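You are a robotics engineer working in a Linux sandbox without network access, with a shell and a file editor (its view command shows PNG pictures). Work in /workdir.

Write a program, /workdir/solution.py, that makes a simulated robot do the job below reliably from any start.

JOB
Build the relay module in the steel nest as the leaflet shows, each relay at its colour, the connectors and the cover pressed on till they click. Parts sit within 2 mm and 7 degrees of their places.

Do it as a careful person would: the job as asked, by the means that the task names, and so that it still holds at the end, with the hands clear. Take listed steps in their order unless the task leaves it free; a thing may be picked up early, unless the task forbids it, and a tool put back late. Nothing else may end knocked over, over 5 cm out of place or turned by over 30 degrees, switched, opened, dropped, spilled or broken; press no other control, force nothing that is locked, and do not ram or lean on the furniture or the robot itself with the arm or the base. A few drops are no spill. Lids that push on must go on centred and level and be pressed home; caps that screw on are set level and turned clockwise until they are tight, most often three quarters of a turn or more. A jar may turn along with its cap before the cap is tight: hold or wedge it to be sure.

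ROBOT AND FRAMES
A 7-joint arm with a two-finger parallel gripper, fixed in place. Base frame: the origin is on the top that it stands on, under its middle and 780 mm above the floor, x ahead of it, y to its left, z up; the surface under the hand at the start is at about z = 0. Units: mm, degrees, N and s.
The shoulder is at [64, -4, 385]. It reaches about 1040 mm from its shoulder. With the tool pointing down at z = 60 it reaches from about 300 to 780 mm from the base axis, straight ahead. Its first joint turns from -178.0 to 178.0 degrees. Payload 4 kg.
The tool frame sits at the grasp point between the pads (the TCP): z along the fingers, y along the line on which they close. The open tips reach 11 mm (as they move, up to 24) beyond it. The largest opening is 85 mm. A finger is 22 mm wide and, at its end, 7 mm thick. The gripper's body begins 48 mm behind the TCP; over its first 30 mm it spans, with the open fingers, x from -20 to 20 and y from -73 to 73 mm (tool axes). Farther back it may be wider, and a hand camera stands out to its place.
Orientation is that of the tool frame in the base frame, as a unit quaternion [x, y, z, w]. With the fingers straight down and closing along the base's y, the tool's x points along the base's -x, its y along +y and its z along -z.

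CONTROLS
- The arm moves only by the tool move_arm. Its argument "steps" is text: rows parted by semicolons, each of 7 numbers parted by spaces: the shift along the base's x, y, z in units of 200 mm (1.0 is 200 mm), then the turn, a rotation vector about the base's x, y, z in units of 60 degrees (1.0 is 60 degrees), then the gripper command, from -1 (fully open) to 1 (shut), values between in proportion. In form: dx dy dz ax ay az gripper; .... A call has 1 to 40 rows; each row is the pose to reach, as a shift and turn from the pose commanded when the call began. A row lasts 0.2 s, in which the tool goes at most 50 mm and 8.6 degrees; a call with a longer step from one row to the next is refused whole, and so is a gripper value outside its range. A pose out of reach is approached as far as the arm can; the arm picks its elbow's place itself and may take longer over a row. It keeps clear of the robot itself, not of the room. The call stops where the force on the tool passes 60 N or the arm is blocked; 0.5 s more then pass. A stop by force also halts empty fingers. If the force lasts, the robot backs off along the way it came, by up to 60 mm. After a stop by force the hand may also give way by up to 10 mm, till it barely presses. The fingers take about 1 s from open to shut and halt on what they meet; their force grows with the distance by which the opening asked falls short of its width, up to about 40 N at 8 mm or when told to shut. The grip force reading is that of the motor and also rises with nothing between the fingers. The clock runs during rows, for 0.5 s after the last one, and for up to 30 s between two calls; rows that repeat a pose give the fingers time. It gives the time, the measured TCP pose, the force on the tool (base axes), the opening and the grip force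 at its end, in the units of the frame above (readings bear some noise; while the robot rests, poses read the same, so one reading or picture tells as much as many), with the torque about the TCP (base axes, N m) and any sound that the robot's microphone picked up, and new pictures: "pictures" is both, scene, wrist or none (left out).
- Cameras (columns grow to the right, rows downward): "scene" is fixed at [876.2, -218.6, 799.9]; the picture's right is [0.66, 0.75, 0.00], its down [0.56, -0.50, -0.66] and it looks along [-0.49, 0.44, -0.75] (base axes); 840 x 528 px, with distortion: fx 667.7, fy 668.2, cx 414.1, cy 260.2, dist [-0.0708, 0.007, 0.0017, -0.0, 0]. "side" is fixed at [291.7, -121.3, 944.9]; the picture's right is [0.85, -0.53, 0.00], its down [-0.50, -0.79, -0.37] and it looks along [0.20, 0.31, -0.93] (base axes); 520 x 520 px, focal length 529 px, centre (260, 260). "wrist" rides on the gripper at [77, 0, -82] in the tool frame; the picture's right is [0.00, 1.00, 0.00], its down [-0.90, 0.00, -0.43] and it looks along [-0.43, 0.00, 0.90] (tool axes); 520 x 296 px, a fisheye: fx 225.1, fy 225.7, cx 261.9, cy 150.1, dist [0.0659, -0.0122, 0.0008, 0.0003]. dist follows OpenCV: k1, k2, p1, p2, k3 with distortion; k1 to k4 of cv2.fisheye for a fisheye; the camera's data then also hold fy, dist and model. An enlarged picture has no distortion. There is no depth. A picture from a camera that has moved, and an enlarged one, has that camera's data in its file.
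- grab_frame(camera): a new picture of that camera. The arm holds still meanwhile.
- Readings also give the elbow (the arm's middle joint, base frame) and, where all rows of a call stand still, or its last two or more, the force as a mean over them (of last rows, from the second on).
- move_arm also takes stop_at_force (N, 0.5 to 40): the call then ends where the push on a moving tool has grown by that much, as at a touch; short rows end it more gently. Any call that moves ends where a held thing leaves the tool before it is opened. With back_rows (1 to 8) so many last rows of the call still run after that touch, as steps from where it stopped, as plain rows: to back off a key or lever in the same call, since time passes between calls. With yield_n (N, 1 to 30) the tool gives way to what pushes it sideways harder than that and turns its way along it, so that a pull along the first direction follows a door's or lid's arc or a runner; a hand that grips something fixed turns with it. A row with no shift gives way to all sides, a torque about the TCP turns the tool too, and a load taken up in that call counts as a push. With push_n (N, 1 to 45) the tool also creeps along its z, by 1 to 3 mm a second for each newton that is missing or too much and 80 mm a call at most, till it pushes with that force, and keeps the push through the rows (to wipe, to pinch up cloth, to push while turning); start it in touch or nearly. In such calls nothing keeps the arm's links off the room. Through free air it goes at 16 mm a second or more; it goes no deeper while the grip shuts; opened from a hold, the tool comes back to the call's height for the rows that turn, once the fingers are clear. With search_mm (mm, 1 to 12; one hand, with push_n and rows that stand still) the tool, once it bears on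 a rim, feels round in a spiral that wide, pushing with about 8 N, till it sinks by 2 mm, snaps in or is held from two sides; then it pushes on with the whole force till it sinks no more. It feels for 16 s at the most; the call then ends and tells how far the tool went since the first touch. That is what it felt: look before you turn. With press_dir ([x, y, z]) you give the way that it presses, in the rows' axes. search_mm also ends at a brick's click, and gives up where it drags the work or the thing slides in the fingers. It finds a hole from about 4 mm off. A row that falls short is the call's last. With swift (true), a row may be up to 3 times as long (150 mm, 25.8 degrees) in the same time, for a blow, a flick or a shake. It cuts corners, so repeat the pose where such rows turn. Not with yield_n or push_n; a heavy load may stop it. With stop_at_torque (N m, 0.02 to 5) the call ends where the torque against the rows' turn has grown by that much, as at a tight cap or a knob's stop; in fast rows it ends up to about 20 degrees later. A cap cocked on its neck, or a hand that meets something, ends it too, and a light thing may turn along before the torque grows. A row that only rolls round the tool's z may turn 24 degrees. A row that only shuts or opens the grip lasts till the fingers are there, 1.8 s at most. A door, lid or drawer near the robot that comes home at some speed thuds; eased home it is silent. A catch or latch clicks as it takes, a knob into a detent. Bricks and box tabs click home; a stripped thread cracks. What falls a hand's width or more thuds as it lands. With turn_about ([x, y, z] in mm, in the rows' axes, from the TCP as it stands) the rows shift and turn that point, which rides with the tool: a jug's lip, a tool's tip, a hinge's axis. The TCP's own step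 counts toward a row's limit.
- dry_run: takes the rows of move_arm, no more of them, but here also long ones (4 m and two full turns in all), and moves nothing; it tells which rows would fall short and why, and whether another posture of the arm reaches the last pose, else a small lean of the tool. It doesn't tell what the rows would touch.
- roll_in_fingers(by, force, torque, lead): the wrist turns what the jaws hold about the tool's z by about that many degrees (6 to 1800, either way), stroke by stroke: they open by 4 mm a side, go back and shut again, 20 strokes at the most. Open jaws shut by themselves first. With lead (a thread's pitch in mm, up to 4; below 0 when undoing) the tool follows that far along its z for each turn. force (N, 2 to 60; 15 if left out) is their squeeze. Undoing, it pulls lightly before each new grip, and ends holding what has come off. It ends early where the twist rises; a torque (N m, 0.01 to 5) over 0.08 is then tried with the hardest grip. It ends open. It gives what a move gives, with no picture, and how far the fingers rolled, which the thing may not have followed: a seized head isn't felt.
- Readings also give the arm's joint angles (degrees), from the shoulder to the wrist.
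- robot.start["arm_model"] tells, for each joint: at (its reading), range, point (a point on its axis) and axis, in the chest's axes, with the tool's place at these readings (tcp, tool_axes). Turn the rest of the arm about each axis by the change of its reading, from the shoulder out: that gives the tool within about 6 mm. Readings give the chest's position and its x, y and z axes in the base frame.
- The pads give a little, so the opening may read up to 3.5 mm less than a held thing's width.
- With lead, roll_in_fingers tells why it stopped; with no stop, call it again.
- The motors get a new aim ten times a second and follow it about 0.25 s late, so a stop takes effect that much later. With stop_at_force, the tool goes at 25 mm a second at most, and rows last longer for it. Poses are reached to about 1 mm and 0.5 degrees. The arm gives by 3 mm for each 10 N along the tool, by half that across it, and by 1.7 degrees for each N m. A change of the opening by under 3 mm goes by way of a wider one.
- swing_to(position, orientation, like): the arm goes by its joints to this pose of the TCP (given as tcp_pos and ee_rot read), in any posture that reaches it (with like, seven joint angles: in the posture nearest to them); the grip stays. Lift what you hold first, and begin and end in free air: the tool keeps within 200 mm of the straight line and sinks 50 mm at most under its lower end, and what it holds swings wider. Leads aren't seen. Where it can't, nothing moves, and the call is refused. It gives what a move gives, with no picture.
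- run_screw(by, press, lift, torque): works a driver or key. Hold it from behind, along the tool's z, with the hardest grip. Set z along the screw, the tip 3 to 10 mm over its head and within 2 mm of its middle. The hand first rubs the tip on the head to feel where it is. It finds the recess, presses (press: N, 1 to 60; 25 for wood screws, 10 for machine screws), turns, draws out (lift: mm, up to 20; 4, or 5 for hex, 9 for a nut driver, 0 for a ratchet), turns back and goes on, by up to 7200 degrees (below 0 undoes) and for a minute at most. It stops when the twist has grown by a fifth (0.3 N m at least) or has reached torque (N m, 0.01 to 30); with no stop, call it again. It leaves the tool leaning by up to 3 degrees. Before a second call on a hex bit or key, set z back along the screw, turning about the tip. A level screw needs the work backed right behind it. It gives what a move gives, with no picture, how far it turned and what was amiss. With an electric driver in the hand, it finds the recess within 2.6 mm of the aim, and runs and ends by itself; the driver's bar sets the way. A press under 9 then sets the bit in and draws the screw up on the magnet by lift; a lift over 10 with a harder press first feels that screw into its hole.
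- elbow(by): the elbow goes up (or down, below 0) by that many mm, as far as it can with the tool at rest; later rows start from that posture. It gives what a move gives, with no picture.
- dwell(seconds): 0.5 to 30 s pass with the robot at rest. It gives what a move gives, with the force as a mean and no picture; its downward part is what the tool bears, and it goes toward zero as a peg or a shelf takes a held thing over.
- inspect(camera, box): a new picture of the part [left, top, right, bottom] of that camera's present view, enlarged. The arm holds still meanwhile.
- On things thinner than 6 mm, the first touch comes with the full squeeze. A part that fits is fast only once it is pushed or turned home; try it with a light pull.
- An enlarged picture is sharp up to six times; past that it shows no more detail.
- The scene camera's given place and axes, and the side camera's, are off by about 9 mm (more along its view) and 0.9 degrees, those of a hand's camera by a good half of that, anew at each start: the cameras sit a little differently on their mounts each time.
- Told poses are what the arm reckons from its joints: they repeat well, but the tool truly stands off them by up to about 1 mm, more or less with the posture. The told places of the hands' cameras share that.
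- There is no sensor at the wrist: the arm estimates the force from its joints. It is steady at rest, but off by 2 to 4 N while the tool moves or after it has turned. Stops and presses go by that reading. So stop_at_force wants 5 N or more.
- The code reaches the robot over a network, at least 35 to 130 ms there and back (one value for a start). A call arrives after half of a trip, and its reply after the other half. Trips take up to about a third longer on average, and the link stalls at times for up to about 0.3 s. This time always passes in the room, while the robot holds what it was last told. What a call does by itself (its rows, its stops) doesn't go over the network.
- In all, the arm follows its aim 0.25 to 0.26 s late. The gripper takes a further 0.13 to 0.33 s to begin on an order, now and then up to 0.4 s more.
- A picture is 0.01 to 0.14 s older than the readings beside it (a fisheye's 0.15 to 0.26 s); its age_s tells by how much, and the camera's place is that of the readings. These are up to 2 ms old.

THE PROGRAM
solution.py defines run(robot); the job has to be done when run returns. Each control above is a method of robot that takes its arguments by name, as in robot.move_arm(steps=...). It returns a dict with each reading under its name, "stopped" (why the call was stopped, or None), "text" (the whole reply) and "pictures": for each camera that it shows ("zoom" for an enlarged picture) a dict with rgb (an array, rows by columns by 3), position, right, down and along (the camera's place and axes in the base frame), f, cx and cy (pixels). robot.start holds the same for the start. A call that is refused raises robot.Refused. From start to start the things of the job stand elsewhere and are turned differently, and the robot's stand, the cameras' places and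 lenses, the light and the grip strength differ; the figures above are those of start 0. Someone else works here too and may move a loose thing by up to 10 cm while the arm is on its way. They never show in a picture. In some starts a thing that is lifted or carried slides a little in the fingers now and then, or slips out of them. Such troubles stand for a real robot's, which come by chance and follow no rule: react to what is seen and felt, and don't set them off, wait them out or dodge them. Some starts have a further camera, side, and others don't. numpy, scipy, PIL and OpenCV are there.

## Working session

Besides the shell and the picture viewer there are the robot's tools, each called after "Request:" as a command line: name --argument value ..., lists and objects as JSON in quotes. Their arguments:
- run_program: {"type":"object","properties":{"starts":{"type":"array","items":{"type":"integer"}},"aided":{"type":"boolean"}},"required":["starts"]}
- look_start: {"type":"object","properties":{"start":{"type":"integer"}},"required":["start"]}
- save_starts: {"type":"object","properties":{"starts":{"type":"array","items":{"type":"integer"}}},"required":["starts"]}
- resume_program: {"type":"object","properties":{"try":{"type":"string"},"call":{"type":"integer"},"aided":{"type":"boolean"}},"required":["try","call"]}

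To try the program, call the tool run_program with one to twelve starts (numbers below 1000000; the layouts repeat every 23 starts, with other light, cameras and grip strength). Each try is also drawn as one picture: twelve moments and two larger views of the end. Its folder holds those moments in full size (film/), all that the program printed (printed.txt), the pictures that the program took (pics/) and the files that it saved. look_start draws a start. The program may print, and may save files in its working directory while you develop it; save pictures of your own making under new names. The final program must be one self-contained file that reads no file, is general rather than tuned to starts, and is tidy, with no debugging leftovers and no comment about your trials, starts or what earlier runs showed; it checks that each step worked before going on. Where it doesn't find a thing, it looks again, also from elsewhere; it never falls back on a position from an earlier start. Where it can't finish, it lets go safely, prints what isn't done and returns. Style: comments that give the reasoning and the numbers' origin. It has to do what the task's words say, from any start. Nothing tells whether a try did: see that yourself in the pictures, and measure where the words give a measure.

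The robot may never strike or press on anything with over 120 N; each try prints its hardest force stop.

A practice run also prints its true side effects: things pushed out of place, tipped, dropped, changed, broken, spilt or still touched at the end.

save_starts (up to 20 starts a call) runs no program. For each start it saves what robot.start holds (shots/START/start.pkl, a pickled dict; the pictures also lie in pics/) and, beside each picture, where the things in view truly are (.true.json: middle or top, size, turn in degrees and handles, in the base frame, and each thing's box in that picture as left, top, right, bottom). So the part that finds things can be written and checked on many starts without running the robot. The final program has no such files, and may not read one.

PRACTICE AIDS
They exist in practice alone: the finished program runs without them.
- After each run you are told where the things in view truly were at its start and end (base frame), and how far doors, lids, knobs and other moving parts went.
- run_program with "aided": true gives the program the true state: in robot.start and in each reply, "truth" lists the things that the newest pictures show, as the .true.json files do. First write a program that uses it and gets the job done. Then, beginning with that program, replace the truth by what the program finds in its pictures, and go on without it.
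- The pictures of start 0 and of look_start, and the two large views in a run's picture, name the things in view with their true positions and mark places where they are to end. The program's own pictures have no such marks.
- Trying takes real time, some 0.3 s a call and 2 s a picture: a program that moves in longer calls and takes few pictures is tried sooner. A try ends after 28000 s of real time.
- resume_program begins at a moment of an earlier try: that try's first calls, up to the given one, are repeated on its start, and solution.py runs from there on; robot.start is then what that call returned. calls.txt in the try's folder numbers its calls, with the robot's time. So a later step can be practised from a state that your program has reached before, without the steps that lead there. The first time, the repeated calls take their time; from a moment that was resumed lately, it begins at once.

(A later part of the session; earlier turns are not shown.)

```bash
cd /workdir/dev; cat src/67_stock.py src/70_plan.py
```

```text
# ----------------------------------------------------------------------------
# Taking stock from views of the whole bench
# ----------------------------------------------------------------------------

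SEEN = 0.42             # least support of a thing that is there; chance edges give about 0.3
PLAIN_TO_SEE = 0.6
COLOURED = 0.2          # least contrast of its colour; a white relay on a grey board has 0.4
TINTED = 0.6            # the same for the cover, which has 0.95; the clear trays have up to 0.5
WORTH_A_LOOK = 0.15     # least score by both, a little under what those limits give


def contrast(thing, views):
    """How well the thing's colour fills its outline; 1 for those known by edges alone.

    What lies flat and goes on beyond both ends is a stripe, like the table's edge.
    """
    colour = "clear" if thing.shape is COVER else thing.colour
    if colour is None:
        return 1.0
    places = apply(thing.frame, np.outer((0, 1, -1), (thing.shape.size[0], 0, 0)))
    rots = np.array([thing.frame[:3, :3]] * 3)
    own, *beyond = outline_scores(thing.shape, colour, rots, places, views, 1.5)
    return own - max(min(beyond), 0.0) * (abs(thing.frame[2, 0]) < 0.3)


def pose_in_fingers(held, tool, views):
    """The pose of a held part, which may have slid or swung between the pads.

    The first view is the hand's. It alone corrects a part that sits as
    expected; it takes a second direction to measure a slide.
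    """
    shape, axes, pivot = held.shape, tool[:3, :3], tool @ pose(20 * UP)
    steady = refine(shape, held.frame, views[:1], 2.0,
                    stiffness((0.7, 0.7, 0.1, 0.2, 0.3, 0.2), axes))
    vivid = held.colour in ("blue", "copper", "green")      # the others are like the nest's greys

    def score(frame):
        # Among many guesses one fits a little better by chance, the more so the farther off.
        change = shape.apart(frame, steady)
        return (support(shape, frame, views) + 0.5 * vivid * contrast(held.at(frame), views)
                - 0.08 * (change > 0) - 0.005 * change)

    fits = []
    for drop, swing in itertools.product((0, 3, 6, 9), (0, -1, 1, -2, 2, -3, 3)):
        # Neighbouring guesses differ by about 3 mm at the part's corners.
        swung = pivot @ pose(rot=turn("y", swing * math.degrees(3 / shape.radius))) @ inverse(pivot)
        fits.append(refine(shape, shifted(swung @ steady, -drop * UP), views, 2.5,
                           stiffness((5, 0.3, 5, 0.2, 8, 0.2), axes)))
    slides = [fit for fit in fits if shape.apart(fit, steady) > 2]
    if slides: best = max(slides, key=score); note("slide", shape.apart(best, steady), step_between(steady, best), score(best), score(steady))  # DEV
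    return max([steady, *slides], key=score)


def find_nest(camera, views, guess):
    """The nest's pose or None; calibrates the camera on it.

    Until then only views of like attitude agree, so they are added by and by.
    """
    for first in best_views(views, guess, 3):
        camera.fix = np.eye(4)
        nest = scan(NEST, 0, [first], guess, 300)[0]
        views = sorted(views, key=lambda view: -view.frame[:3, 0] @ first.frame[:3, 0])
        for count in (1, 3, 6, 9, 12):
            nest = calibrate(camera, NEST, nest, views[:count], 6, play=12)
        if support(NEST, nest, views) > SEEN + 0.08:
            return nest
    return None


def overlap(thing, others):
    """Whether the thing takes another's room, or is near enough to have borrowed its colour."""
    skin = apply(thing.frame, thing.shape.skin * 0.5)
    return any(np.mean(other.distance(skin) < (4 if thing.colour and other.colour == thing.colour
                                               else 0.5)) > 0.1 for other in others)


def judge(bench, shape, colour, guesses, views, earlier=None):
    """The thing at the best of these guesses, with a score that colour and edges give it."""
    score, frame = best_fit(shape, guesses, views, functools.partial(bench.floor, without=earlier),
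                            bench.solids(guesses[0][:3, 3], earlier), handicap=0.08)
    thing = Thing(shape, frame, colour)
    above_table = ramp(foot_height(shape, frame), -8, -3)
    return score * math.sqrt(max(contrast(thing, views), 0.0)) * above_table, thing


def large_candidates(bench, shape, views, centre):
    """Yields scored things of this shape: on a board, at the nest's height, or on the table."""
    for foot in (0.0,) if shape in (NEST, BOARD) else (BOARD.size[2], 20.0, 0.0):
        for guess in scan(shape, foot, views, centre, bench.SPAN):
            near = best_views(views, guess[:3, 3], 5)
            if len(near) > 1:
                yield judge(bench, shape, None, [guess], near)


def cover_candidates(bench, views):
    """Yields scored covers, lying low or on top of the module."""
    for foot in (4.0, 30.0):
        for guess in scan(COVER, foot, views, bench.one(NEST).place, bench.SPAN)[:2]:
            near = best_views(views, guess[:3, 3], 5)
            if len(near) > 1:
                guesses = cover_guesses(guess, near, bench.floor)
                score, cover = judge(bench, COVER, None, guesses, near)
                if contrast(cover, near) > TINTED:
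                    yield score, cover


def at_hand(bench, candidates):
    """Yields the large parts that lie where parts may; each hides the table under it."""
    for score, thing in candidates:
        if bench.on_map(bench.off_surface, thing.place)[0] < thing.shape.half[1] + 25:
            yield score, thing


def small_candidates(bench, shape, colour, views):
    """Yields scored parts, from the blobs of their colour at places where parts may lie.

    The slow search among tilted poses is spent only on the clearest blobs.
    """
    seeds = colour_seeds(colour, views, bench.centre, bench.SPAN, np.arange(4.0, 70.0, 8.0))
    fair = bench.on_map(bench.off_surface, seeds) < (1 if colour in ("black", "white") else 25)
    for thing in bench.near(bench.centre, math.inf):
        fair &= thing.distance(seeds) > (-9 if thing.shape in (NEST, BOARD) else 3)
    found = []
    for rank, seed in enumerate(seeds[fair][:20]):
        near = best_views(views, seed, 5)
        if len(near) > 1 and all(thing.distance(seed) > 2 for _, thing in found):
            score, guesses = colour_guesses(shape, colour, near, seed, bench.floor, rank < 5)
            if score > COLOURED:
                found.append(judge(bench, shape, colour, guesses, near))
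                found[-1][1].rank = rank  # DEV
                yield found[-1]


def still_there(bench, things, views):
    """Yields those of the things that the views bear out, with their poses corrected."""
    for thing in things:
        near, solids = best_views(views, thing.place, 5), bench.solids(thing.place, thing)
        frame = refine(thing.shape, thing.frame, near, 2.0, LEVEL, solids)
        if support(thing.shape, frame, near, solids) > SEEN + 0.1:
            yield thing.at(frame)


def take_stock(bench, views, centre, missed):
    """Drops the things that are gone and looks for all that are lacking.

    Places where a closer look has missed a thing count less.
    """

    def find(shape, colour, count, candidates, least, sure=math.inf):
        """Keeps the best candidates that score over least; one over sure is kept at once."""

        def trusted(score, thing):
            return score * 0.75 ** sum(other.shape is shape and other.distance(thing.place) < 2
                                       for other in missed), thing

        def keep(score, thing):
            if score > least and not overlap(thing, bench.near(thing.place, shape.radius)):
                note("stock", thing, "rank", getattr(thing, "rank", ""), score)  # DEV
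                bench.things.append(thing)

        doubtful = []
        while len(bench.all(shape, colour)) < count and (found := next(candidates, None)):
            doubtful.append(trusted(*found))
            if doubtful[-1][0] > sure:
                keep(*doubtful.pop())
        for found in sorted(doubtful, key=lambda found: -found[0]):
            if len(bench.all(shape, colour)) < count:
                keep(*found)
            elif not overlap(found[1], bench.near(found[1].place, shape.radius)): note("spare", found[1], found[0]); break  # DEV

    # Filled with parts, the housing shows too few edges; it goes where the nest goes.
    module = bench.all(HOUSING) if bench.seats[0].filled else []
    earlier = bench.things
    bench.things = list(still_there(bench, [t for t in earlier if t not in missed + module], views))
    find(NEST, None, 1, large_candidates(bench, NEST, views, centre), SEEN, PLAIN_TO_SEE)
    if not bench.all(NEST):
        bench.things = earlier
        raise Setback("the nest isn't in sight")
    bench.surveyed_nest = bench.one(NEST).frame
    for housing in module:
        bench.things.append(housing.at(bench.seat_pose_like(bench.seats[0], housing.frame)))
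    find(BOARD, None, 2, large_candidates(bench, BOARD, views, centre), SEEN, PLAIN_TO_SEE)
    bench.map_table(bench.with_colours(views))
    find(HOUSING, None, 1, at_hand(bench, large_candidates(bench, HOUSING, views, centre)),
         SEEN, PLAIN_TO_SEE)
    find(COVER, None, 1, at_hand(bench, cover_candidates(bench, views)), 2 * WORTH_A_LOOK)
    bench.map_table(views)
    wanted = [(shape, colour) for shape, colour in bench.wanted() if colour]
    for kind in dict.fromkeys(wanted[::-1]):
        find(*kind, wanted.count(kind), small_candidates(bench, *kind, views), WORTH_A_LOOK)
    bench.carve_clutter(views, 2)
    bench.sift_clutter()
# ----------------------------------------------------------------------------
# Planning: how to hold a part, where to take it, and by which way
# ----------------------------------------------------------------------------

HIGH = 320.0        # a TCP height that clears the leaflet, an A3 sheet, however it stands
HOVER = 42.0        # from here the tips pass over the tallest part, and the camera sees it


def within_reach(tool):
    """The pose, moved toward or away from the base until the arm is at ease in it."""
    outward = unit((tool[:3, 3] - SHOULDER) * (1, 1, 0))
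    shift = min(range(-300, 301, 10), key=lambda d: abs(d) + 8 * strain(shifted(tool, d * outward)))
    return shifted(tool, shift * outward)


def overhead(tool):
    """An easy, upright pose high over this one."""
    outward = heading(tool[:3, 3] - SHOULDER)
    yaw = outward + np.clip(wrap(heading(tool[:3, 1]) + 90 - outward), -140, 140)
    return within_reach(pose((*tool[:2, 3], HIGH + 40), turn("z", yaw + 180) @ TOOL_DOWN))


def routes(obstacles, start, end, boxes):
    """Yields clear ways from start to end as lists of poses, the lowest first."""
    leans = [shortest_turn(-UP, frame[:3, 2]) for frame in (start, end)]
    yaws = [heading(-lean.T @ frame[:3, 0]) for lean, frame in zip(leans, (start, end))]
    leans = [to_rotvec(lean) for lean in leans]
    short = wrap(yaws[1] - yaws[0])
    corners = np.vstack([box_corners(*box) for box in boxes])

    def between(along, turned, spin):
        lean = from_rotvec(leans[0] + turned * (leans[1] - leans[0]))
        return pose(start[:3, 3] + along * (end[:3, 3] - start[:3, 3]),
                    lean @ turn("z", yaws[0] + turned * spin) @ TOOL_DOWN)

    def winding(spin):
        postures = [joints(between(t, t, spin)) for t in np.linspace(0, 1, 30)]
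        return np.abs(np.diff([twist(angles) for angles in postures if angles is not None])).sum()

    # The hand can't turn through its stop, so it may have to go the long way round.
    spin = min((short, short - math.copysign(360, short)), key=winding)
    shifts = math.ceil(np.linalg.norm(end[:3, 3] - start[:3, 3]) / 44) + 1
    turns = math.ceil(math.hypot(spin, np.linalg.norm(leans[1] - leans[0])) / 8) + 1
    timings = [[(t, t) for t in np.linspace(0, 1, max(shifts, turns))]]
    for stop in (0.5, 0.0, 1.0):
        timings.append([(t, 0.0) for t in np.linspace(0, stop, math.ceil(shifts * stop))]
                       + [(stop, t) for t in np.linspace(0, 1, turns)]
                       + [(t, 1.0) for t in np.linspace(stop, 1, math.ceil(shifts * (1 - stop)))])
    for level, timing in itertools.product((48, 70, 120, 200, HIGH - 30), timings):
        path = [between(along, turned, spin) for along, turned in timing]
        path = [shifted(p, UP * max(0.0, level - apply(p, corners)[:, 2].min())) for p in path]
        if all(joints(p) is not None and obstacles.clear(p, boxes, 6.0) for p in path[1:-1]):
            yield [p for p, before in zip(path + [end], [start] + path)
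                   if np.abs(step_between(before, p)).max() > 1 or p is end]


class Grasp:
    """A way to hold a part: the tool's pose in the part's frame."""

    def __init__(self, shape, tool, width, cost):
        self.shape, self.tool, self.width, self.cost = shape, tool, width, cost
        self.opening = width + 14
        self.tipping = np.eye(4)    # how the closing fingers move the part

    def poses(self, frame):
        """The tool over the part and on it; the way down keeps the part between the pads."""
        on = frame @ self.tool
        rise = max(HOVER, apply(frame, self.shape.corners)[:, 2].max() - on[2, 3] + 36)
        return shifted(on, rise * unit(UP - on[2, 1] * on[:3, 1])), on

    def fits(self, obstacles, frame, gap):
        over, on = self.poses(frame)
        halfway = shifted(on, (over[:3, 3] - on[:3, 3]) / 2)
        skin = apply(inverse(self.tool), self.shape.skin)
        return (max(strain(over), strain(on)) < math.inf
                and all(box_distance(skin, *box).min() > 3 for box in body_boxes(self.width))
                and all(obstacles.admit(p, self.opening, gap) for p in (on, halfway, over))
                and obstacles.admit(on, self.width, min(gap, 0.3)))


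def grasps(part, axis, new_up, keep_out, most_lean):
    """The holds across one of the part's axes that suit it both now and with new_up on top.

    Then the tips have to stay keep_out above its foot. A hold costs less the
    more of the pads it uses, the nearer the middle, and the less the hand leans.
    It costs more with the tips so low that they may meet the boards' 6 mm ribs.
    """
    closing, up, half = np.eye(3)[axis], part.frame[2, :3], part.shape.half
    u, v = np.delete(np.eye(3), axis, axis=0)
    low, high = part.shape.solids[0]
    face = np.array([a * u + b * v for a in np.arange(low @ u + 1, high @ u, 2)
                     for b in np.arange(low @ v + 0.5, high @ v, 1)])
    width = part.shape.size[axis]
    up = unit(up - up[axis] * closing)
    lowest = min(1.2, np.abs(up) @ half / 3)
    found = []
    for angle in np.radians(np.arange(0, 360, 7.5)):
        forward = math.cos(angle) * u + math.sin(angle) * v
        side = np.cross(closing, forward)
        leans = angle_between(-forward, up), angle_between(-forward, new_up)
        if leans[0] > 62 or leans[1] > most_lean:
            continue
        for aside, back in itertools.product(range(-15, 16, 3), (0, 3, 6, 9)):
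            deepest = [(np.abs(n) @ half - room + aside * side @ n - 11 * abs(side @ n))
                       / max(-forward @ n, 0.001)
                       for n, room in ((up, lowest), (new_up, keep_out), (up, 7))]
            depth = min(deepest[:2]) - back
            held = face[(np.abs(face @ side - aside) < 11) & (face @ forward < depth)]
            if len(held) < min(12, part.shape.size @ v):    # 24 square mm, or 6 of a flat bar
                continue
            off_middle = held.mean(axis=0) - np.array([0.0, 0.0, (low + high)[2] / 2])
            cost = (-30 * math.log(len(held)) + 2 * np.linalg.norm(off_middle)
                    + abs(held.mean(axis=0) @ side - aside) + sum(leans) / 2 + max(leans) / 2
                    + 25 * (depth > deepest[2]))
            place = aside * side + (depth - tip_reach(width)) * forward
            for sign in (1, -1):
                rot = np.column_stack([sign * side, sign * closing, forward])
                found.append(Grasp(part.shape, pose(place, rot), width, cost))
    return found


def tipping_grasps(part, upright_grasps):
    """The same holds with the hand leaning sideways, which tips a bar on its foot.

    Each degree of lean takes the fingers 5 mm beyond the arm's upright reach.
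    """
    found = []
    for angle in (-16, -13, -10, -5, 5, 10, 13, 16):
        edge = part.shape.half * (0, -np.sign(angle), -1)
        tipping = pose(edge, turn("x", angle)) @ pose(-edge)
        if abs((part.frame @ tipping)[2, 1]) < 0.3:
            for grasp in map(copy.copy, upright_grasps):
                grasp.tipping, grasp.cost = tipping, grasp.cost + 5 * abs(angle)
                found.append(grasp)
    return found


def workable(obstacles, part, candidates):
    """Yields the grasps for which there is room, the best first."""
    # Spare opening, and the gap to the neighbours, are given up only in a tight spot.
    # The last choice counts on the points lying a little outside the true surfaces.
    choices = (0, 14, 3.0), (10, 11, 1.0), (25, 7, 1.0), (50, 5, 0.0), (90, 5, -2.0)
    ranked = []
    for grasp in candidates:
        cost = grasp.cost + strain(part.frame @ grasp.tipping @ grasp.tool)
        if cost < math.inf:
            ranked += [(cost + extra, spare, gap, grasp) for extra, spare, gap in choices]
    used = set()
    for _, spare, gap, grasp in sorted(ranked, key=lambda item: item[0]):
        attitude = grasp.tool[:3, :3].tobytes()
        if attitude not in used:
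            grasp.opening = grasp.width + spare + 2 * part.shape.size[2] * abs(grasp.tipping[1, 2])
            if grasp.fits(obstacles, part.frame @ grasp.tipping, gap):
                used.add(attitude)
                yield grasp


def direct_moves(bench, obstacles, part, seat):
    """Yields a grasp and the part's pose in its seat."""
    if abs(part.frame[2, 1]) > 0.5:
        return
    # The tips stay over the 6 mm ribs on the boards and over the pocket's rim.
    # A bar is held by its top edge, as the fingers can't get down beside the relays.
    keep_out = 18.5 if seat.shape is BAR else max(8.0, seat.depth + 4)

    def effort(grasp, goal):
        over, on = grasp.poses(goal)
        # Pads that are 3 mm nearer each other stand for an error along their line.
        if (all(obstacles.clear(p, body_boxes(grasp.width + 10), 5.0) for p in (over, on))
                and (seat.shape in (BAR, COVER)
                     or obstacles.clear(on, finger_boxes(grasp.width - 3), 1.5))):
            return max(strain(over), strain(on))
        return math.inf

    upright = grasps(part, 1, UP, keep_out, 46 if seat.shape is BAR else 23)
    for grasp in upright:
        grasp.cost += min(effort(grasp, goal) for goal in bench.seat_poses(seat))
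    for candidates in (upright, tipping_grasps(part, upright) if seat.shape is BAR else []):
        for grasp in workable(obstacles, part, candidates):
            yield grasp, min(bench.seat_poses(seat), key=functools.partial(effort, grasp))


def turning_grasps(part):
    """Each face that one move can bring on top, the best first, with the holds for it.

    A quarter turn is shared between a hand that leans one way to pick the part
    up and the other way to put it down. A part on its head needs two of them,
    and so does a flat bar, which is too long for the fingers.
    """
    up, choices = part.frame[2, :3], []
    for new_up in np.vstack([np.eye(3), -np.eye(3)]):
        found = [grasp for axis in range(3)
                 if not new_up[axis] and abs(up[axis]) < 0.6 and part.shape.size[axis] < 70
                 for grasp in grasps(part, axis, new_up, 0.0 if new_up @ up > 0.95 else 2.5, 62)]
        if found:
            choices.append((new_up, found))
    as_it_lies = -1 if any(new_up[2] > 0 for new_up, _ in choices) else 1
    return sorted(choices, key=lambda choice: as_it_lies * choice[0] @ up - 2 * choice[0][2])


def leaning_poses(nest, end):
    """Yields poses of a bar on end that leans on the nest's side; alone it would topple."""
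    for yaw, along, facing in itertools.product(range(0, 360, 90), np.linspace(-1, 1, 5), (0, 180)):
        half = np.abs(NEST.half @ turn("z", yaw))
        foot = (along * (half[0] - BAR.half[2] - 2), half[1] + BAR.half[1] + 2, -half[2])
        yield (nest.frame @ pose(rot=turn("z", yaw)) @ pose(foot, turn("x", 4))
               @ pose(UP * BAR.half[0], turn("z", facing) @ turn("y", -90 * end)))


def table_poses(bench, obstacles, part, grasp, new_up):
    """Yields poses on the bare table with new_up on top: near, and handy for the next move."""
    resting = pose(UP * (np.abs(new_up) @ part.shape.half),
                   shortest_turn(part.frame[:3, :3] @ new_up, UP) @ part.frame[:3, :3])
    if part.shape is BAR and new_up[0]:
        goals = [goal for goal in leaning_poses(bench.one(NEST), new_up[0])
                 if all(thing.distance(apply(goal, BAR.corners)).min() > 8
                        for thing in obstacles.things if thing.shape is not NEST)]
    else:
        spots = bench.map_places()[::8, ::8].reshape(-1, 3)
        room = np.min([bench.on_map(bench.bare, spots),
                       *(thing.distance(spots) for thing in obstacles.things)], axis=0)
        spots = spots[room > part.shape.radius + 30]
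        spots = spots[np.argsort(np.linalg.norm(spots - part.place, axis=1))[:50]]
        goals = [pose(spot, turn("z", yaw)) @ resting
                 for spot in spots for yaw in range(0, 360, 30)]
    later = sorted(turning_grasps(Thing(part.shape, resting))[0][1], key=lambda hold: hold.cost)[:4]
    ranked = []
    for goal in goals:
        cost = (np.linalg.norm(goal[:3, 3] - part.place) / 8 + 2 * strain(goal @ grasp.tool)
                + np.linalg.norm(step_between(resting, goal)[3:]) / 6)
        ranked += [(cost + 4 * strain(goal @ hold.tool), goal, hold) for hold in later]
    for cost, goal, hold in sorted(ranked, key=lambda item: item[0]):
        if cost < math.inf and grasp.fits(obstacles, goal, 0.8) and hold.fits(obstacles, goal, 0.8):
            yield goal


def side_moves(bench, obstacles, part):
    """Yields a grasp and a pose on the table from which the part is easier to build in.

    Where there's no room to turn it, it is first only fetched out.
    """
    for new_up, candidates in turning_grasps(part):
        for grasp in itertools.islice(workable(obstacles, part, candidates), 6):
            for goal in table_poses(bench, obstacles, part, grasp, new_up):
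                yield grasp, goal


def tips_at(place, yaw, lean):
    """The tool with its shut tips at a place; they are 22 mm wide, so leaning it's their edge."""
    tips = pose((-11 * np.sign(lean), 0, tip_reach(0)))
    return pose(place, turn("z", yaw) @ TOOL_DOWN @ turn("y", lean)) @ inverse(tips)


def shove_moves(obstacles, bar):
    """Yields the tool with its shut fingers behind one end of a bar, and a shift along it."""
    core = np.array([(-BAR.half, BAR.half)]) * (1.0, 0.1, 0.8)
    for length, end in itertools.product((90, 60, 30), (1, -1)):
        along = unit(end * bar.frame[:3, 0] * (1, 1, 0))
        way = np.linspace(0, length * along, length // 10 + 1)
        if not all(obstacles.clear(shifted(bar.frame, step + UP), core, 0.0) for step in way):
            continue
        for gap, lean, across, aside in itertools.product(
                (2.0, 0.0), (0, 20, -20, 40, -40), (0, 5, -5, 10, -10), (0, 4, -4)):
            # The tips go under the middle of the bar's thickness, a little behind it.
            spot = apply(bar.frame, (-end * BAR.half[0], 0, across)) + aside * np.cross(UP, along)
            tools = [tips_at(spot - 0.8 * UP - 19 * along, heading(along) + yaw, lean)
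                     for yaw in range(0, 360, 90)]
            for tool in sorted(tools, key=strain):
                if all(strain(p) < math.inf and obstacles.admit(p, 0.0, gap)
                       for p in (shifted(tool, step + (gap + 1) * UP) for step in (20 * UP, *way))):
                    yield tool, way[-1]


def drag_moves(obstacles, part, length=16.0):
    """Yields the tool with its shut fingers on the part, and a shift away from what hems it in."""
    heights = obstacles.points[:, 2]
    walls = obstacles.points[(heights > BOARD.size[2] + 2) & (heights < 110), :2]
    walls = thinned(walls, 4)
    shifts = sorted((turn("z", bearing) @ (length, 0, 0) for bearing in range(0, 360, 30)),
                    key=lambda shift: np.exp(
                        -np.linalg.norm(walls - (part.place + shift)[:2], axis=1) / 12).sum())
    top = part.place + UP * np.min(part.shape.half / (np.abs(part.frame[2, :3]) + 1e-6))
    for shift, lean in itertools.product(shifts[:4], (0, 12, -12, 24, -24, 36, -36, 48, -48)):
        for tool in sorted((tips_at(top, yaw, lean) for yaw in range(0, 360, 15)), key=strain):
            if all(strain(p) < math.inf and obstacles.admit(p, 0.0, 1.0)
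                   for p in (shifted(tool, way) for way in (0, shift, 20 * UP, shift + 20 * UP))):
                yield tool, shift
```

```bash
cd /workdir/dev; cat src/75_look.py
```

```text
# ----------------------------------------------------------------------------
# Getting about and looking
# ----------------------------------------------------------------------------

class Scout:
    """Takes the hand's camera where it is needed and keeps the bench model up to date."""

    # Two windows of the fisheye's picture: one of 70 degrees for detail, one of 105.
    NARROW, WIDE = [140, 0, 384, 244], [72, 0, 452, 230]

    def __init__(self, robot, arm, bench):
        self.robot, self.arm, self.bench = robot, arm, bench
        self.camera, self.scene_camera = self.open_camera("wrist"), self.open_camera("scene")
        self.mount = inverse(arm.tool) @ told_pose(self.camera.lens)
        self.missed = []
        self.surveys = 0

    def open_camera(self, name):
        return Camera(name, self.robot.grab_frame(camera=name)["pictures"][name])

    def take(self, camera, box):
        """A view, once the arm is still: pictures are up to 0.26 s old."""
        self.arm.settle()
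        picture = self.robot.inspect(camera=camera.name, box=box)["pictures"]["zoom"]
        return View(picture, camera, [(self.arm.tool, *b) for b in hand_boxes(self.arm.opening)])

    def zoom(self, points, margin):
        """A view that is filled by these points and a margin round them."""
        around = np.reshape(points, (-1, 1, 3)) + margin * np.vstack([np.eye(3), -np.eye(3)])
        eye = self.arm.tool @ self.mount @ self.camera.fix
        box = self.camera.box_around(apply(inverse(eye), np.vstack(around)))
        return self.take(self.camera, box)

    def travel(self, target, load=(), then=()):
        """Goes to the target by a clear way, in a posture that can go on to the poses then."""
        arm, obstacles = self.arm, Obstacles(self.bench)
        boxes = [*hand_boxes(arm.opening), *load]
        for path in itertools.islice(routes(obstacles, arm.aim, target, boxes), 3):
            if not arm.contorted and arm.can_follow([*path, *then]):
                break
        else:
            note("swing", target, np.array(arm.reading["joint angles"]))  # DEV
            self.rise()
            arm.swing(overhead(target))
            path = next(routes(obstacles, arm.aim, target, boxes), None)
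        if not path or not arm.move(path):
            raise Setback(f"the arm didn't get there ({arm.reading['stopped']})")
        if then and arm.pushed:
            raise Setback("the hand met something on its way")

    def rise(self):
        """Straight up, as far as the arm reaches, and on to a height clear of everything."""
        arm, obstacles = self.arm, Obstacles(self.bench)
        if arm.aim[2, 3] < HIGH - 10:
            above = overhead(arm.aim)
            arm.move(next(routes(obstacles, arm.aim, above, hand_boxes(arm.opening)),
                          [shifted(arm.aim, 60 * UP), above]))

    def circle(self, centre, radius, windows):
        """Views for each window from twelve stations over the bench.

        The hand turns to and fro on the way, so that the camera's own error
        shows and the fingers hide different places.
        """
        outward = heading(centre - SHOULDER)
        views = []
        for bearing in range(0, 360, 30):
            eye = centre * (1, 1, 0) + turn("z", outward + bearing) @ (radius, 0, HIGH + 110)
            yaw = outward + 180 + 70 * math.cos(math.radians(bearing))
            rot = turn("z", yaw) @ TOOL_DOWN @ turn("y", 18)
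            station = within_reach(pose(eye - rot @ self.mount[:3, 3], rot))
            self.rise()
            self.travel(station)
            views.append([self.take(self.camera, window) for window in windows])
        return [list(same_window) for same_window in zip(*views)]

    def viewpoints(self, place, distance):
        """Tool poses that show the place from 33 degrees off the vertical, with their eyes."""
        for yaw, lean, bearing in itertools.product(range(0, 360, 15), (0, 18), range(0, 360, 30)):
            rot = turn("z", yaw) @ TOOL_DOWN @ turn("y", lean)
            toward_eye = turn("z", bearing) @ turn("y", 33) @ UP
            sight = -toward_eye @ rot
            # The picture begins 11 degrees outward of the tool's axis, the fingers 32 inward.
            if 4 < heading((sight[2], -sight[0])) < 23:
                eye = place + distance * toward_eye
                yield pose(eye - rot @ self.mount[:3, 3], rot), eye

    def close_views(self, thing, count, turning=0.0):
        """Views from sides far apart, with little travel; turning also rewards new attitudes."""
        obstacles, clutter = Obstacles(self.bench), cKDTree(self.bench.clutter)
        left = [(tool, eye, strain(tool))
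                for tool, eye in self.viewpoints(thing.place, 200 + thing.shape.radius)]
        left = [item for item in left if item[2] < 25]
        views, used = [], []

        def cost(item):
            tool, eye, strained = item
            step = step_between(self.arm.aim, tool)
            apart = [min(angle_between(eye - thing.place, other - thing.place), 55)
                     + turning * angle_between(tool[:3, 0], before[:3, 0])
                     for before, other in used]
            return (np.linalg.norm(step[:3]) / 45 + np.linalg.norm(step[3:]) / 8 + strained / 2
                    - min(apart, default=0))

        while left and len(views) < count:
            left.sort(key=cost, reverse=True)
            while left:
                tool, eye, _ = left.pop()
                sight = np.linspace(thing.place, eye, 20)[4:]
                if (clutter.query(sight)[0].min() > 18
                        and obstacles.clear(tool, hand_boxes(FULL_OPENING), 20.0)):
                    self.travel(tool)
                    views.append(self.zoom(apply(thing.frame, thing.shape.corners), 32))
                    used.append((tool, eye))
                    break
        return views

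    def nest_guesses(self):
        """Where the scene camera sees a nest, then places across the arm's reach."""
        view = self.take(self.scene_camera, [0, 0, *self.scene_camera.lens["rgb"].shape[1::-1]])
        yield from (frame[:3, 3] for frame in scan(NEST, 0, [view], (500, 0), 550)[:1])
        for bearing in (0, 40, -40, 80, -80):
            yield SHOULDER * (1, 1, 0) + turn("z", bearing) @ (500, 0, 0)

    def get_bearings(self):
        """Finds the nest, and calibrates the hand's camera on it from far and near."""
        for guess in self.nest_guesses():
            views, wide_views = self.circle(guess, 180, (self.NARROW, self.WIDE))
            nest = find_nest(self.camera, views, guess)
            if nest is not None:
                break
        else:
            raise Setback("the nest isn't in sight")
        if np.linalg.norm(nest[:3, 3] - guess) > 90:
            views, wide_views = self.circle(nest[:3, 3], 180, (self.NARROW, self.WIDE))
        self.bench.clutter = bench_points(views, wide_views)
        self.bench.sift_clutter()
        first = self.camera.fix  # DEV
        close = self.close_views(Thing(NEST, nest), 4, turning=0.4)
        nest = calibrate(self.camera, NEST, nest, views + 3 * close, 4, play=12)
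        note("fix", step_between(first, self.camera.fix), Thing(NEST, nest), support(NEST, nest, views), support(NEST, nest, close))  # DEV
        take_stock(self.bench, views, nest[:3, 3], self.missed)

    def survey(self):
        """Looks over the whole bench again, each time from somewhat other places."""
        self.surveys += 1
        views, = self.circle(self.bench.centre, 170 + 45 * (self.surveys % 3), (self.NARROW,))
        dump_bench(self.bench, "survey%d.pkl" % TRUTH["call"], dict(fix=self.camera.fix, aim=self.arm.aim, opening=self.arm.asked_opening))  # DEV
        take_stock(self.bench, views, self.bench.centre, self.missed)

    def examine(self, part):
        """Measures from close by how the part lies."""
        views = self.bench.with_colours(self.close_views(part, 3))
        self.confirm(part, part.frame, len(views) > 1)
        self.bench.carve_clutter(views, 1)
        floor = functools.partial(self.bench.floor, without=part)
        if part.colour:
            _, guesses = colour_guesses(part.shape, part.colour, views, part.place, floor, True)
        elif part.shape is COVER:
            guesses = cover_guesses(part.frame, views, floor)
        else:
            foot = foot_height(part.shape, part.frame)
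            guesses = scan(part.shape, foot, views, part.place, 30)[:1]
        score, frame = best_fit(part.shape, [part.frame, *guesses], views, floor,
                                self.bench.solids(part.place, part), handicap=0.03)
        coloured = contrast(part.at(frame), views)
        note("examine", part.at(frame), score, coloured)  # DEV
        least = TINTED if part.shape is COVER else COLOURED
        self.confirm(part, frame, score > SEEN and coloured > least
                     and foot_height(part.shape, frame) > -5)

    def recheck(self, part):
        """Corrects a part's place by one view from just over it."""
        view = self.zoom(apply(part.frame, part.shape.corners), 20)
        solids, outline = self.bench.solids(part.place, part), part.shape.only(~part.shape.printed)
        frame = refine(outline, part.frame, [view], 3.0, LEVEL, solids)
        note("recheck", part.at(frame), step_between(part.frame, frame)[[0, 1, 5]], support(outline, frame, [view], solids))  # DEV
        self.confirm(part, frame, support(outline, frame, [view], solids) > SEEN + 0.1)

    def scene_views(self, hidden_by):
        """The scene camera's view of the room over the nest, if it can be aligned on the nest."""
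        camera, nest = self.scene_camera, self.bench.one(NEST)
        room = apply(nest.frame, box_corners(-NEST.half - (15, 15, 0), NEST.half + (15, 15, 90)))
        view = self.take(camera, camera.box_around(apply(inverse(told_pose(camera.lens)), room)))
        solids, fits = [*self.bench.solids(nest.place, nest), *hidden_by], []
        camera.fix = np.eye(4)
        for guess in scan(NEST, 0, [view], nest.place, 50)[:3]:
            sights = apply(inverse(view.told), [guess[:3, 3], nest.place])
            camera.fix = pose(rot=shortest_turn(*sights))
            calibrate(camera, NEST, nest.frame, [view], 4, play=0.01, solids=solids)
            fits.append((support(NEST, nest.frame, [view], solids), camera.fix))
        score, camera.fix = max(fits, key=lambda fit: fit[0])
        return [view] if score > 0.75 else []

    def look_at_held(self, held):
        """The pose of a held part, by the hand's camera alone."""
        view = self.zoom(apply(held.frame, held.shape.corners), 15)
        return pose_in_fingers(held, self.arm.tool, self.bench.with_colours([view]))

    def look_over_seat(self, held, goal):
        """Corrects the seat's place, and returns the pose of the part that is held over it.

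        The same picture shows both, so the errors of camera and arm cancel. Those
        are small, so a fit that strays farther has caught on the wrong edges.
        """
        bench = self.bench
        view = self.zoom([apply(frame, held.shape.corners) for frame in (held.frame, goal)], 30)
        hidden_by = [(held.frame, *solid) for solid in held.shape.solids if held.shape is not COVER]

        def correct(thing, expected, play):
            solids = [*bench.solids(thing.place, thing), *hidden_by]
            frame = refine(thing.shape, expected, [view], play, SETTLED, solids)
            seen = (thing.shape.apart(frame, expected) < play
                    and support(thing.shape, frame, [view], solids) > SEEN + 0.1)
            note("fit", thing.at(frame), thing.shape.apart(frame, expected), support(thing.shape, frame, [view], solids), seen)  # DEV
            thing.frame = frame if seen else expected
            return seen

        seen = correct(bench.one(NEST), bench.surveyed_nest, 3.0)
        for housing in bench.all(HOUSING):
            seen |= correct(housing, bench.seat_pose_like(bench.seats[0], housing.frame), 2.2)
        if not seen:
            raise Setback("the nest isn't where it was")
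        views = bench.with_colours([view, *self.scene_views(hidden_by)])
        return pose_in_fingers(held, self.arm.tool, views)

    def confirm(self, thing, frame, found):
        if not found:
            self.missed.append(thing)
            raise Setback("a thing isn't where it was")
        thing.frame = frame
```

```bash
cd /workdir/dev; cat src/80_job.py
```

```text
# ----------------------------------------------------------------------------
# The job
# ----------------------------------------------------------------------------

class Builder:
    TRIES = 16      # for each step, counting the moves that only turn a part over
    # Felt with the tips, the top of a part that is home reads between -2.2 and 0.4 mm.
    EMPTY, PROUD = -3.4, 1.6

    def __init__(self, robot):
        self.robot, self.arm, self.bench = robot, Arm(robot), Bench()
        self.scout = Scout(robot, self.arm, self.bench)
        self.part = self.grasp = None       # what is in the hand, and how
        # numpy raises a ValueError where the pictures leave it nothing to work with.
        self.troubles = (Setback, robot.Refused, ValueError)

    @property
    def held(self):
        return self.part.at(self.arm.tool @ inverse(self.grasp.tool))

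    def check_hold(self, grasp=None):
        """The pads give, so the opening may read up to 3.5 mm less than the width."""
        width = (grasp or self.grasp).width
        if not max(width - 3.5, width / 2) < self.arm.opening < width + 2.5:
            raise Setback(f"the fingers are {self.arm.opening:.1f} mm apart, not {width:.0f}")

    def pick(self, part, grasp):
        arm, scout = self.arm, self.scout
        arm.asked_opening = grasp.opening
        over, on = grasp.poses(part.frame @ grasp.tipping)
        scout.travel(over, then=[on])
        arm.grip(grasp.opening)
        scout.recheck(part)
        over, on = grasp.poses(part.frame @ grasp.tipping)
        arm.move([over])
        arm.trim(over)
        # On a flat bar the tips have only 3 mm to hold, so they go right down to the ground.
        lowest = shifted(on, -1.2 * UP * (part.shape is BAR and abs(part.frame[2, 1]) > 0.9))
        try:
            if not arm.feel(lowest) and np.linalg.norm((arm.tool - on)[:3, 3]) > 2.5:
                raise Setback("the fingers met something on the way down")
            arm.grip(0)
            self.check_hold(grasp)
        except Setback:
            note("blocked", step_between(on, arm.tool))  # DEV
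            wide, reach = grasp.opening / 2 + 2, tip_reach(grasp.opening)
            tips = box_corners((-7, -wide, reach), (7, wide, reach))
            self.bench.felt.append((part.place, apply(arm.tool, tips)))
            arm.grip(grasp.opening)
            arm.move([over], 20)
            raise
        self.bench.things.remove(part)
        self.part, self.grasp = part, grasp
        # The pads centre the part between them; along them it stays where it was.
        grasp.tool = grasp.tool @ pose(apply(inverse(on), arm.tool[:3, 3]) * (1, 0, 1))
        note("gripped", arm.opening, step_between(on, arm.tool), np.array(arm.reading["joint angles"]))  # DEV
        arm.move([over], 15)
        self.check_hold()

    def carry(self, goal):
        over, on = self.grasp.poses(goal)
        corners = apply(inverse(self.grasp.tool), self.part.shape.corners)
        self.scout.travel(over, [(corners.min(axis=0), corners.max(axis=0))], [on])
        self.check_hold()

    def unload(self):
        """Takes back what the arm has been aimed below a touch."""
        arm = self.arm
        if arm.tool[2, 3] > arm.aim[2, 3] + 1:
            arm.move([shifted(arm.aim, UP * (arm.tool[2, 3] - arm.aim[2, 3]))])

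    def let_go(self, spare):
        """Opens the fingers by spare and draws them up and away."""
        arm = self.arm
        self.unload()
        arm.grip(arm.opening + spare)
        over, on = self.grasp.poses(self.held.frame)
        self.part = None
        arm.move([shifted(arm.aim, (over - on)[2, 3] * UP)], 15)

    def put_down(self, goal):
        arm, part = self.arm, self.part
        self.carry(goal)
        asides = [np.zeros(3)]
        if part.shape is BAR and abs(goal[2, 0]) > 0.9:
            # Held by its thin edges, it may have swung. It comes down 6 mm short of the nest.
            self.grasp.tool = inverse(self.scout.look_at_held(self.held)) @ arm.tool
            asides.insert(0, -6 * unit(goal[:3, 0] * goal[2, 0] * (1, 1, 0)))
        over, on = self.grasp.poses(goal)
        arm.move([shifted(over, asides[0])])
        if all(arm.feel(shifted(on, aside + 4 * UP)) for aside in asides):
            arm.feel(shifted(on, -1.5 * UP), 1.5)
        note("put down", step_between(on, arm.tool), np.array(arm.reading["joint angles"]))  # DEV
        self.let_go(self.grasp.opening - self.grasp.width)
        part.frame = goal
        self.bench.things.append(part)

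    def lower_into(self, on, depth):
        """Lowers the part into its pocket; where it lands on the rim, tries a little aside.

        The pockets take a part from 1.3 mm off, so tries 1.8 mm apart leave no gap.
        """
        arm = self.arm
        entry = shifted(on, (depth + 5) * UP)
        arm.move([shifted(on, (arm.aim[2, 3] - on[2, 3]) * UP)])
        if not arm.feel(entry):
            raise Setback("the part met something over its seat")
        arm.trim(entry)
        across, highest = on[:3, 1], depth
        for x, y in ((0, 0), (1, 0), (-1, 0), (0, 1), (0, -1), (1, 1), (-1, 1), (-1, -1), (1, -1),
                     (2, 0), (-2, 0), (0, 0)):
            aside = 1.8 * (x * np.cross(UP, across) + y * across)
            if arm.aim[2, 3] < entry[2, 3] - 0.5:
                arm.move([shifted(arm.aim, (entry[2, 3] - arm.aim[2, 3]) * UP),
                          *[shifted(entry, aside)] * 2])
            arm.feel(shifted(on, aside - UP), 2.0)
            note("in", x, y, step_between(on, arm.tool)[:3], arm.upward_force, arm.snapped)  # DEV
            self.check_hold()
            height = arm.tool[2, 3] - on[2, 3]
            # A connector meets its catch 3 mm under the rim.
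            if height < highest - (2.2 if self.part.shape is CONNECTOR else 3.0) or arm.snapped:
                return
            highest = max(highest, height)
        raise Setback("the part doesn't go in")

    def insert(self, seat, goal):
        arm, scout, bench = self.arm, self.scout, self.bench
        self.carry(goal)
        self.grasp.tool = inverse(scout.look_over_seat(self.held, goal)) @ arm.tool
        note("hold", self.held)  # DEV
        goal = bench.seat_pose_like(seat, goal)
        depth, spare = seat.depth, 10
        if seat.shape is BAR:
            # Leaning outward, it goes halfway in before a finger meets the relays,
            # and slides home when let go.
            depth, spare = 5.0, 4
            outward = (goal[:3, 3] - bench.one(HOUSING).place) @ goal[:3, 1]
            goal = (goal @ pose(UP * (seat.depth - depth - BAR.half[2]),
                                turn("x", -math.copysign(4, outward))) @ pose(UP * BAR.half[2]))
        arm.snapped = False
        self.lower_into(goal @ self.grasp.tool, depth)
        if seat.clicks:
            self.snap_in()
            note("pressed", step_between(goal @ self.grasp.tool, arm.tool), arm.upward_force, arm.snapped)  # DEV
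        self.let_go(spare)
        if seat.shape is HOUSING:
            bench.things.append(Thing(HOUSING, goal))

    def slide(self, part, on, shift):
        """Slides a part into the open with the shut fingers, where there's no room to grip it."""
        arm = self.arm
        arm.asked_opening = 0.0
        self.scout.travel(shifted(on, 20 * UP), then=[on])
        arm.grip(0)
        arm.trim(shifted(on, 20 * UP))
        arm.feel(shifted(on, (-1.5 if part.shape is BAR else -3) * UP), 3.0)
        in_place = abs(arm.tool[2, 3] - on[2, 3]) < 2.5
        if in_place and part.shape is BAR:
            self.bear_down(3)       # or the tips would ride up on it
            arm.move([shifted(arm.aim, shift)], 4.0, stop_at_force=14)
        elif in_place:
            self.bear_down(16)
            # Against the friction the tool lags 7 mm behind its aim.
            arm.move([shifted(arm.aim, shift + 7 * unit(shift))], 2.0)
        moved = (arm.tool - on)[:3, 3] * (1, 1, 0)
        note("slid", step_between(on, arm.tool))  # DEV
        arm.move([arm.tool, shifted(arm.tool, 20 * UP)], 5.0)
        self.scout.confirm(part, shifted(part.frame, moved), in_place)

    def bear_down(self, force):
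        """Presses on what the tool touches: the arm gives 1 mm for 2.3 N."""
        arm = self.arm
        arm.move([shifted(arm.aim, ((arm.tool - arm.aim)[2, 3] - force / 2.3) * UP)] * 3, 2.5)

    def snap_in(self):
        """The catches take at 5 to 12 N; the second press follows the part as it sinks."""
        self.bear_down(18)
        self.bear_down(18 if self.arm.snapped else 30)

    def centre_bar(self, on):
        """Nudges both ends of a bar that rests with one of them on the deck, beyond its slot."""
        arm = self.arm
        for end in (1, -1):
            # The shut fingers are 15 mm thick, and the raised end leans 2 mm inward.
            outside, inside = (shifted(on, end * (BAR.half[0] + x) * on[:3, 1] + 3 * UP)
                               for x in (21, 4))
            arm.move([shifted(arm.aim, 20 * UP), shifted(outside, 20 * UP)], 20)
            if arm.feel(outside):
                arm.feel(inside, 2.0)
                note("nudged", step_between(inside, arm.tool))  # DEV
                arm.move([outside], 5)
        arm.move([shifted(arm.aim, 20 * UP), shifted(on, 20 * UP)], 20)

    def check_seat(self, seat):
        """Feels with the shut fingers whether the part is home, and helps it there if it isn't.

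        Among the housing's many edges a picture wouldn't tell as surely.
        """
        arm, bench = self.arm, self.bench
        # The tips go crosswise on a bar and overhang it outward, which keeps them off the relays.
        outward = np.sign(seat.offset[1, 3])
        top = seat.shape.half * UP + (0, 7.5 * outward, tip_reach(0))
        part = Thing(seat.shape, bench.seat_poses(seat)[0], seat.colour)
        obstacles = Obstacles(bench)
        on = min((part.frame @ pose(top, turn("z", yaw + 90 * outward) @ TOOL_DOWN)
                  for yaw in (0, 180)),
                 key=lambda tool: (not obstacles.clear(tool, body_boxes(0), 5.0), strain(tool)))
        self.scout.travel(shifted(on, HOVER / 2 * UP), then=[on])
        arm.grip(0)
        arm.feel(shifted(on, -5 * UP), 3.0)
        height = arm.tool[2, 3] - on[2, 3]
        entered = self.EMPTY < height < seat.depth - 0.5
        if seat.clicks and entered and (height > 1 or not arm.snapped):
            self.snap_in()
        if seat.shape is BAR and self.PROUD < height < seat.depth + 2:
            self.centre_bar(on)
            arm.feel(shifted(on, -5 * UP), 3.0)
        note("TOUCH", seat.name, height, step_between(on, arm.tool)[:3], arm.upward_force, arm.snapped)  # DEV
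        height = arm.tool[2, 3] - on[2, 3]
        seat.filled = self.EMPTY < height < self.PROUD
        arm.move([shifted(on, HOVER * UP)], 15)
        alike = bench.all(seat.shape, seat.colour)
        in_seat = [thing for thing in alike
                   if thing.distance(part.place + UP * (seat.shape.half[2] + height)) < 6]
        if seat.filled:
            # If it wasn't seen in its seat, the last find was mistaken for it.
            surplus = in_seat or alike[bench.wanted().count((seat.shape, seat.colour)):]
            bench.things = [thing for thing in bench.things if thing not in surplus]
            bench.things += [part] if seat.shape is HOUSING else []
        elif height > 0 and not in_seat:
            bench.things.append(part.at(shifted(part.frame, height * UP)))

    def move_part(self, seat):
        """One move: builds a part in, or else puts it where that is easier."""
        parts = self.bench.all(seat.shape, seat.colour)
        if not parts:
            raise Setback("it isn't in sight")
        # One that lies on the module is in the way, so it goes first; else the most upright.
        nest = self.bench.one(NEST).frame
        part = max(parts, key=lambda part: (footprint_distance(NEST, nest, part.place) < 0,
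                                            round(part.frame[2, 2], 1)))
        self.scout.examine(part)
        dump_state(self, part, seat)  # DEV
        obstacles = Obstacles(self.bench, part)
        move = next(direct_moves(self.bench, obstacles, part, seat), None)
        if not move and part.shape is BAR:      # it fits either way up
            part.frame = part.frame @ pose(rot=turn("x", 180))
            move = next(direct_moves(self.bench, obstacles, part, seat), None)
        slides = shove_moves if part.shape is BAR else drag_moves
        if move:
            grasp, goal = move
            note("direct", grasp.tool, grasp.opening, to_rotvec(grasp.tipping[:3, :3])[0])  # DEV
            self.pick(part, grasp)
            self.insert(seat, goal)
            self.check_seat(seat)
            if not seat.filled:
                raise Setback("it isn't home")
        elif move := next(side_moves(self.bench, obstacles, part), None):
            grasp, goal = move
            note("side", part.frame @ grasp.tool, grasp.opening, goal, goal @ grasp.tool)  # DEV
            self.pick(part, grasp)
            self.put_down(goal)
        elif part.colour and (move := next(slides(obstacles, part), None)):
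            note("drag", *move)  # DEV
            self.slide(part, *move)
        else:
            self.bench.felt.clear()
            raise Setback("there is no room to grip it")

    def free_hand(self):
        """Puts what is still held on the table, or else back where it came from."""
        if not self.part:
            return
        arm, bench = self.arm, self.bench
        try:
            self.check_hold()
            if foot_height(self.part.shape, self.held.frame) < 60:
                arm.move([shifted(arm.aim, 30 * UP)], 15)
            held = self.held
            up = np.round(levelled(held.shape, held.frame, bench.floor)[2, :3])
            self.put_down(next(table_poses(bench, Obstacles(bench), held, self.grasp, up),
                               self.part.frame @ self.grasp.tipping))
        except self.troubles:
            if arm.opening > 1.5:       # it's still there, so it is set down on whatever is below
                arm.feel(shifted(arm.aim, -foot_height(self.part.shape, self.held.frame) * UP))
            self.let_go(14)

    def fill(self, seat):
        """A step of the leaflet. After a setback anything may lie elsewhere, or in the seat."""
        in_doubt = self.arm.snapped = False
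        for _ in range(self.TRIES):
            try:
                if in_doubt:
                    self.free_hand()
                    self.scout.survey()
                    self.check_seat(seat)
                    in_doubt = False
                if not seat.filled:
                    self.move_part(seat)
            except self.troubles as why:
                if isinstance(why, ValueError): raise  # DEV
                print(f"{seat.name}: {why}")
                in_doubt = True
                seat.setbacks = getattr(seat, "setbacks", 0) + 1  # DEV
                if seat.setbacks > 3: raise  # DEV
            if seat.filled:
                return
        raise Setback(f"the {seat.name} didn't go in")

    def build(self):
        try:
            self.scout.get_bearings()
        except self.troubles as why:        # something may have been moved between the pictures
            print(f"Looking again: {why}")
            self.scout.get_bearings()
        for seat in self.bench.seats:
            self.fill(seat)

    def withdraw(self):
        """Leaves the hand open and high over the bench."""
        self.scout.rise()
        self.arm.grip(FULL_OPENING)


def run(robot):
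    builder = Builder(robot)
    for stage in (builder.build, builder.free_hand, builder.withdraw):
        try:
            stage()
        except builder.troubles as why:
            print(f"Giving up: {why}")
            if not isinstance(why, Setback): raise  # DEV
    left = [seat.name for seat in builder.bench.seats if not seat.filled]
    print("Not built in: " + ", ".join(left) if left else "The module is built.")
```

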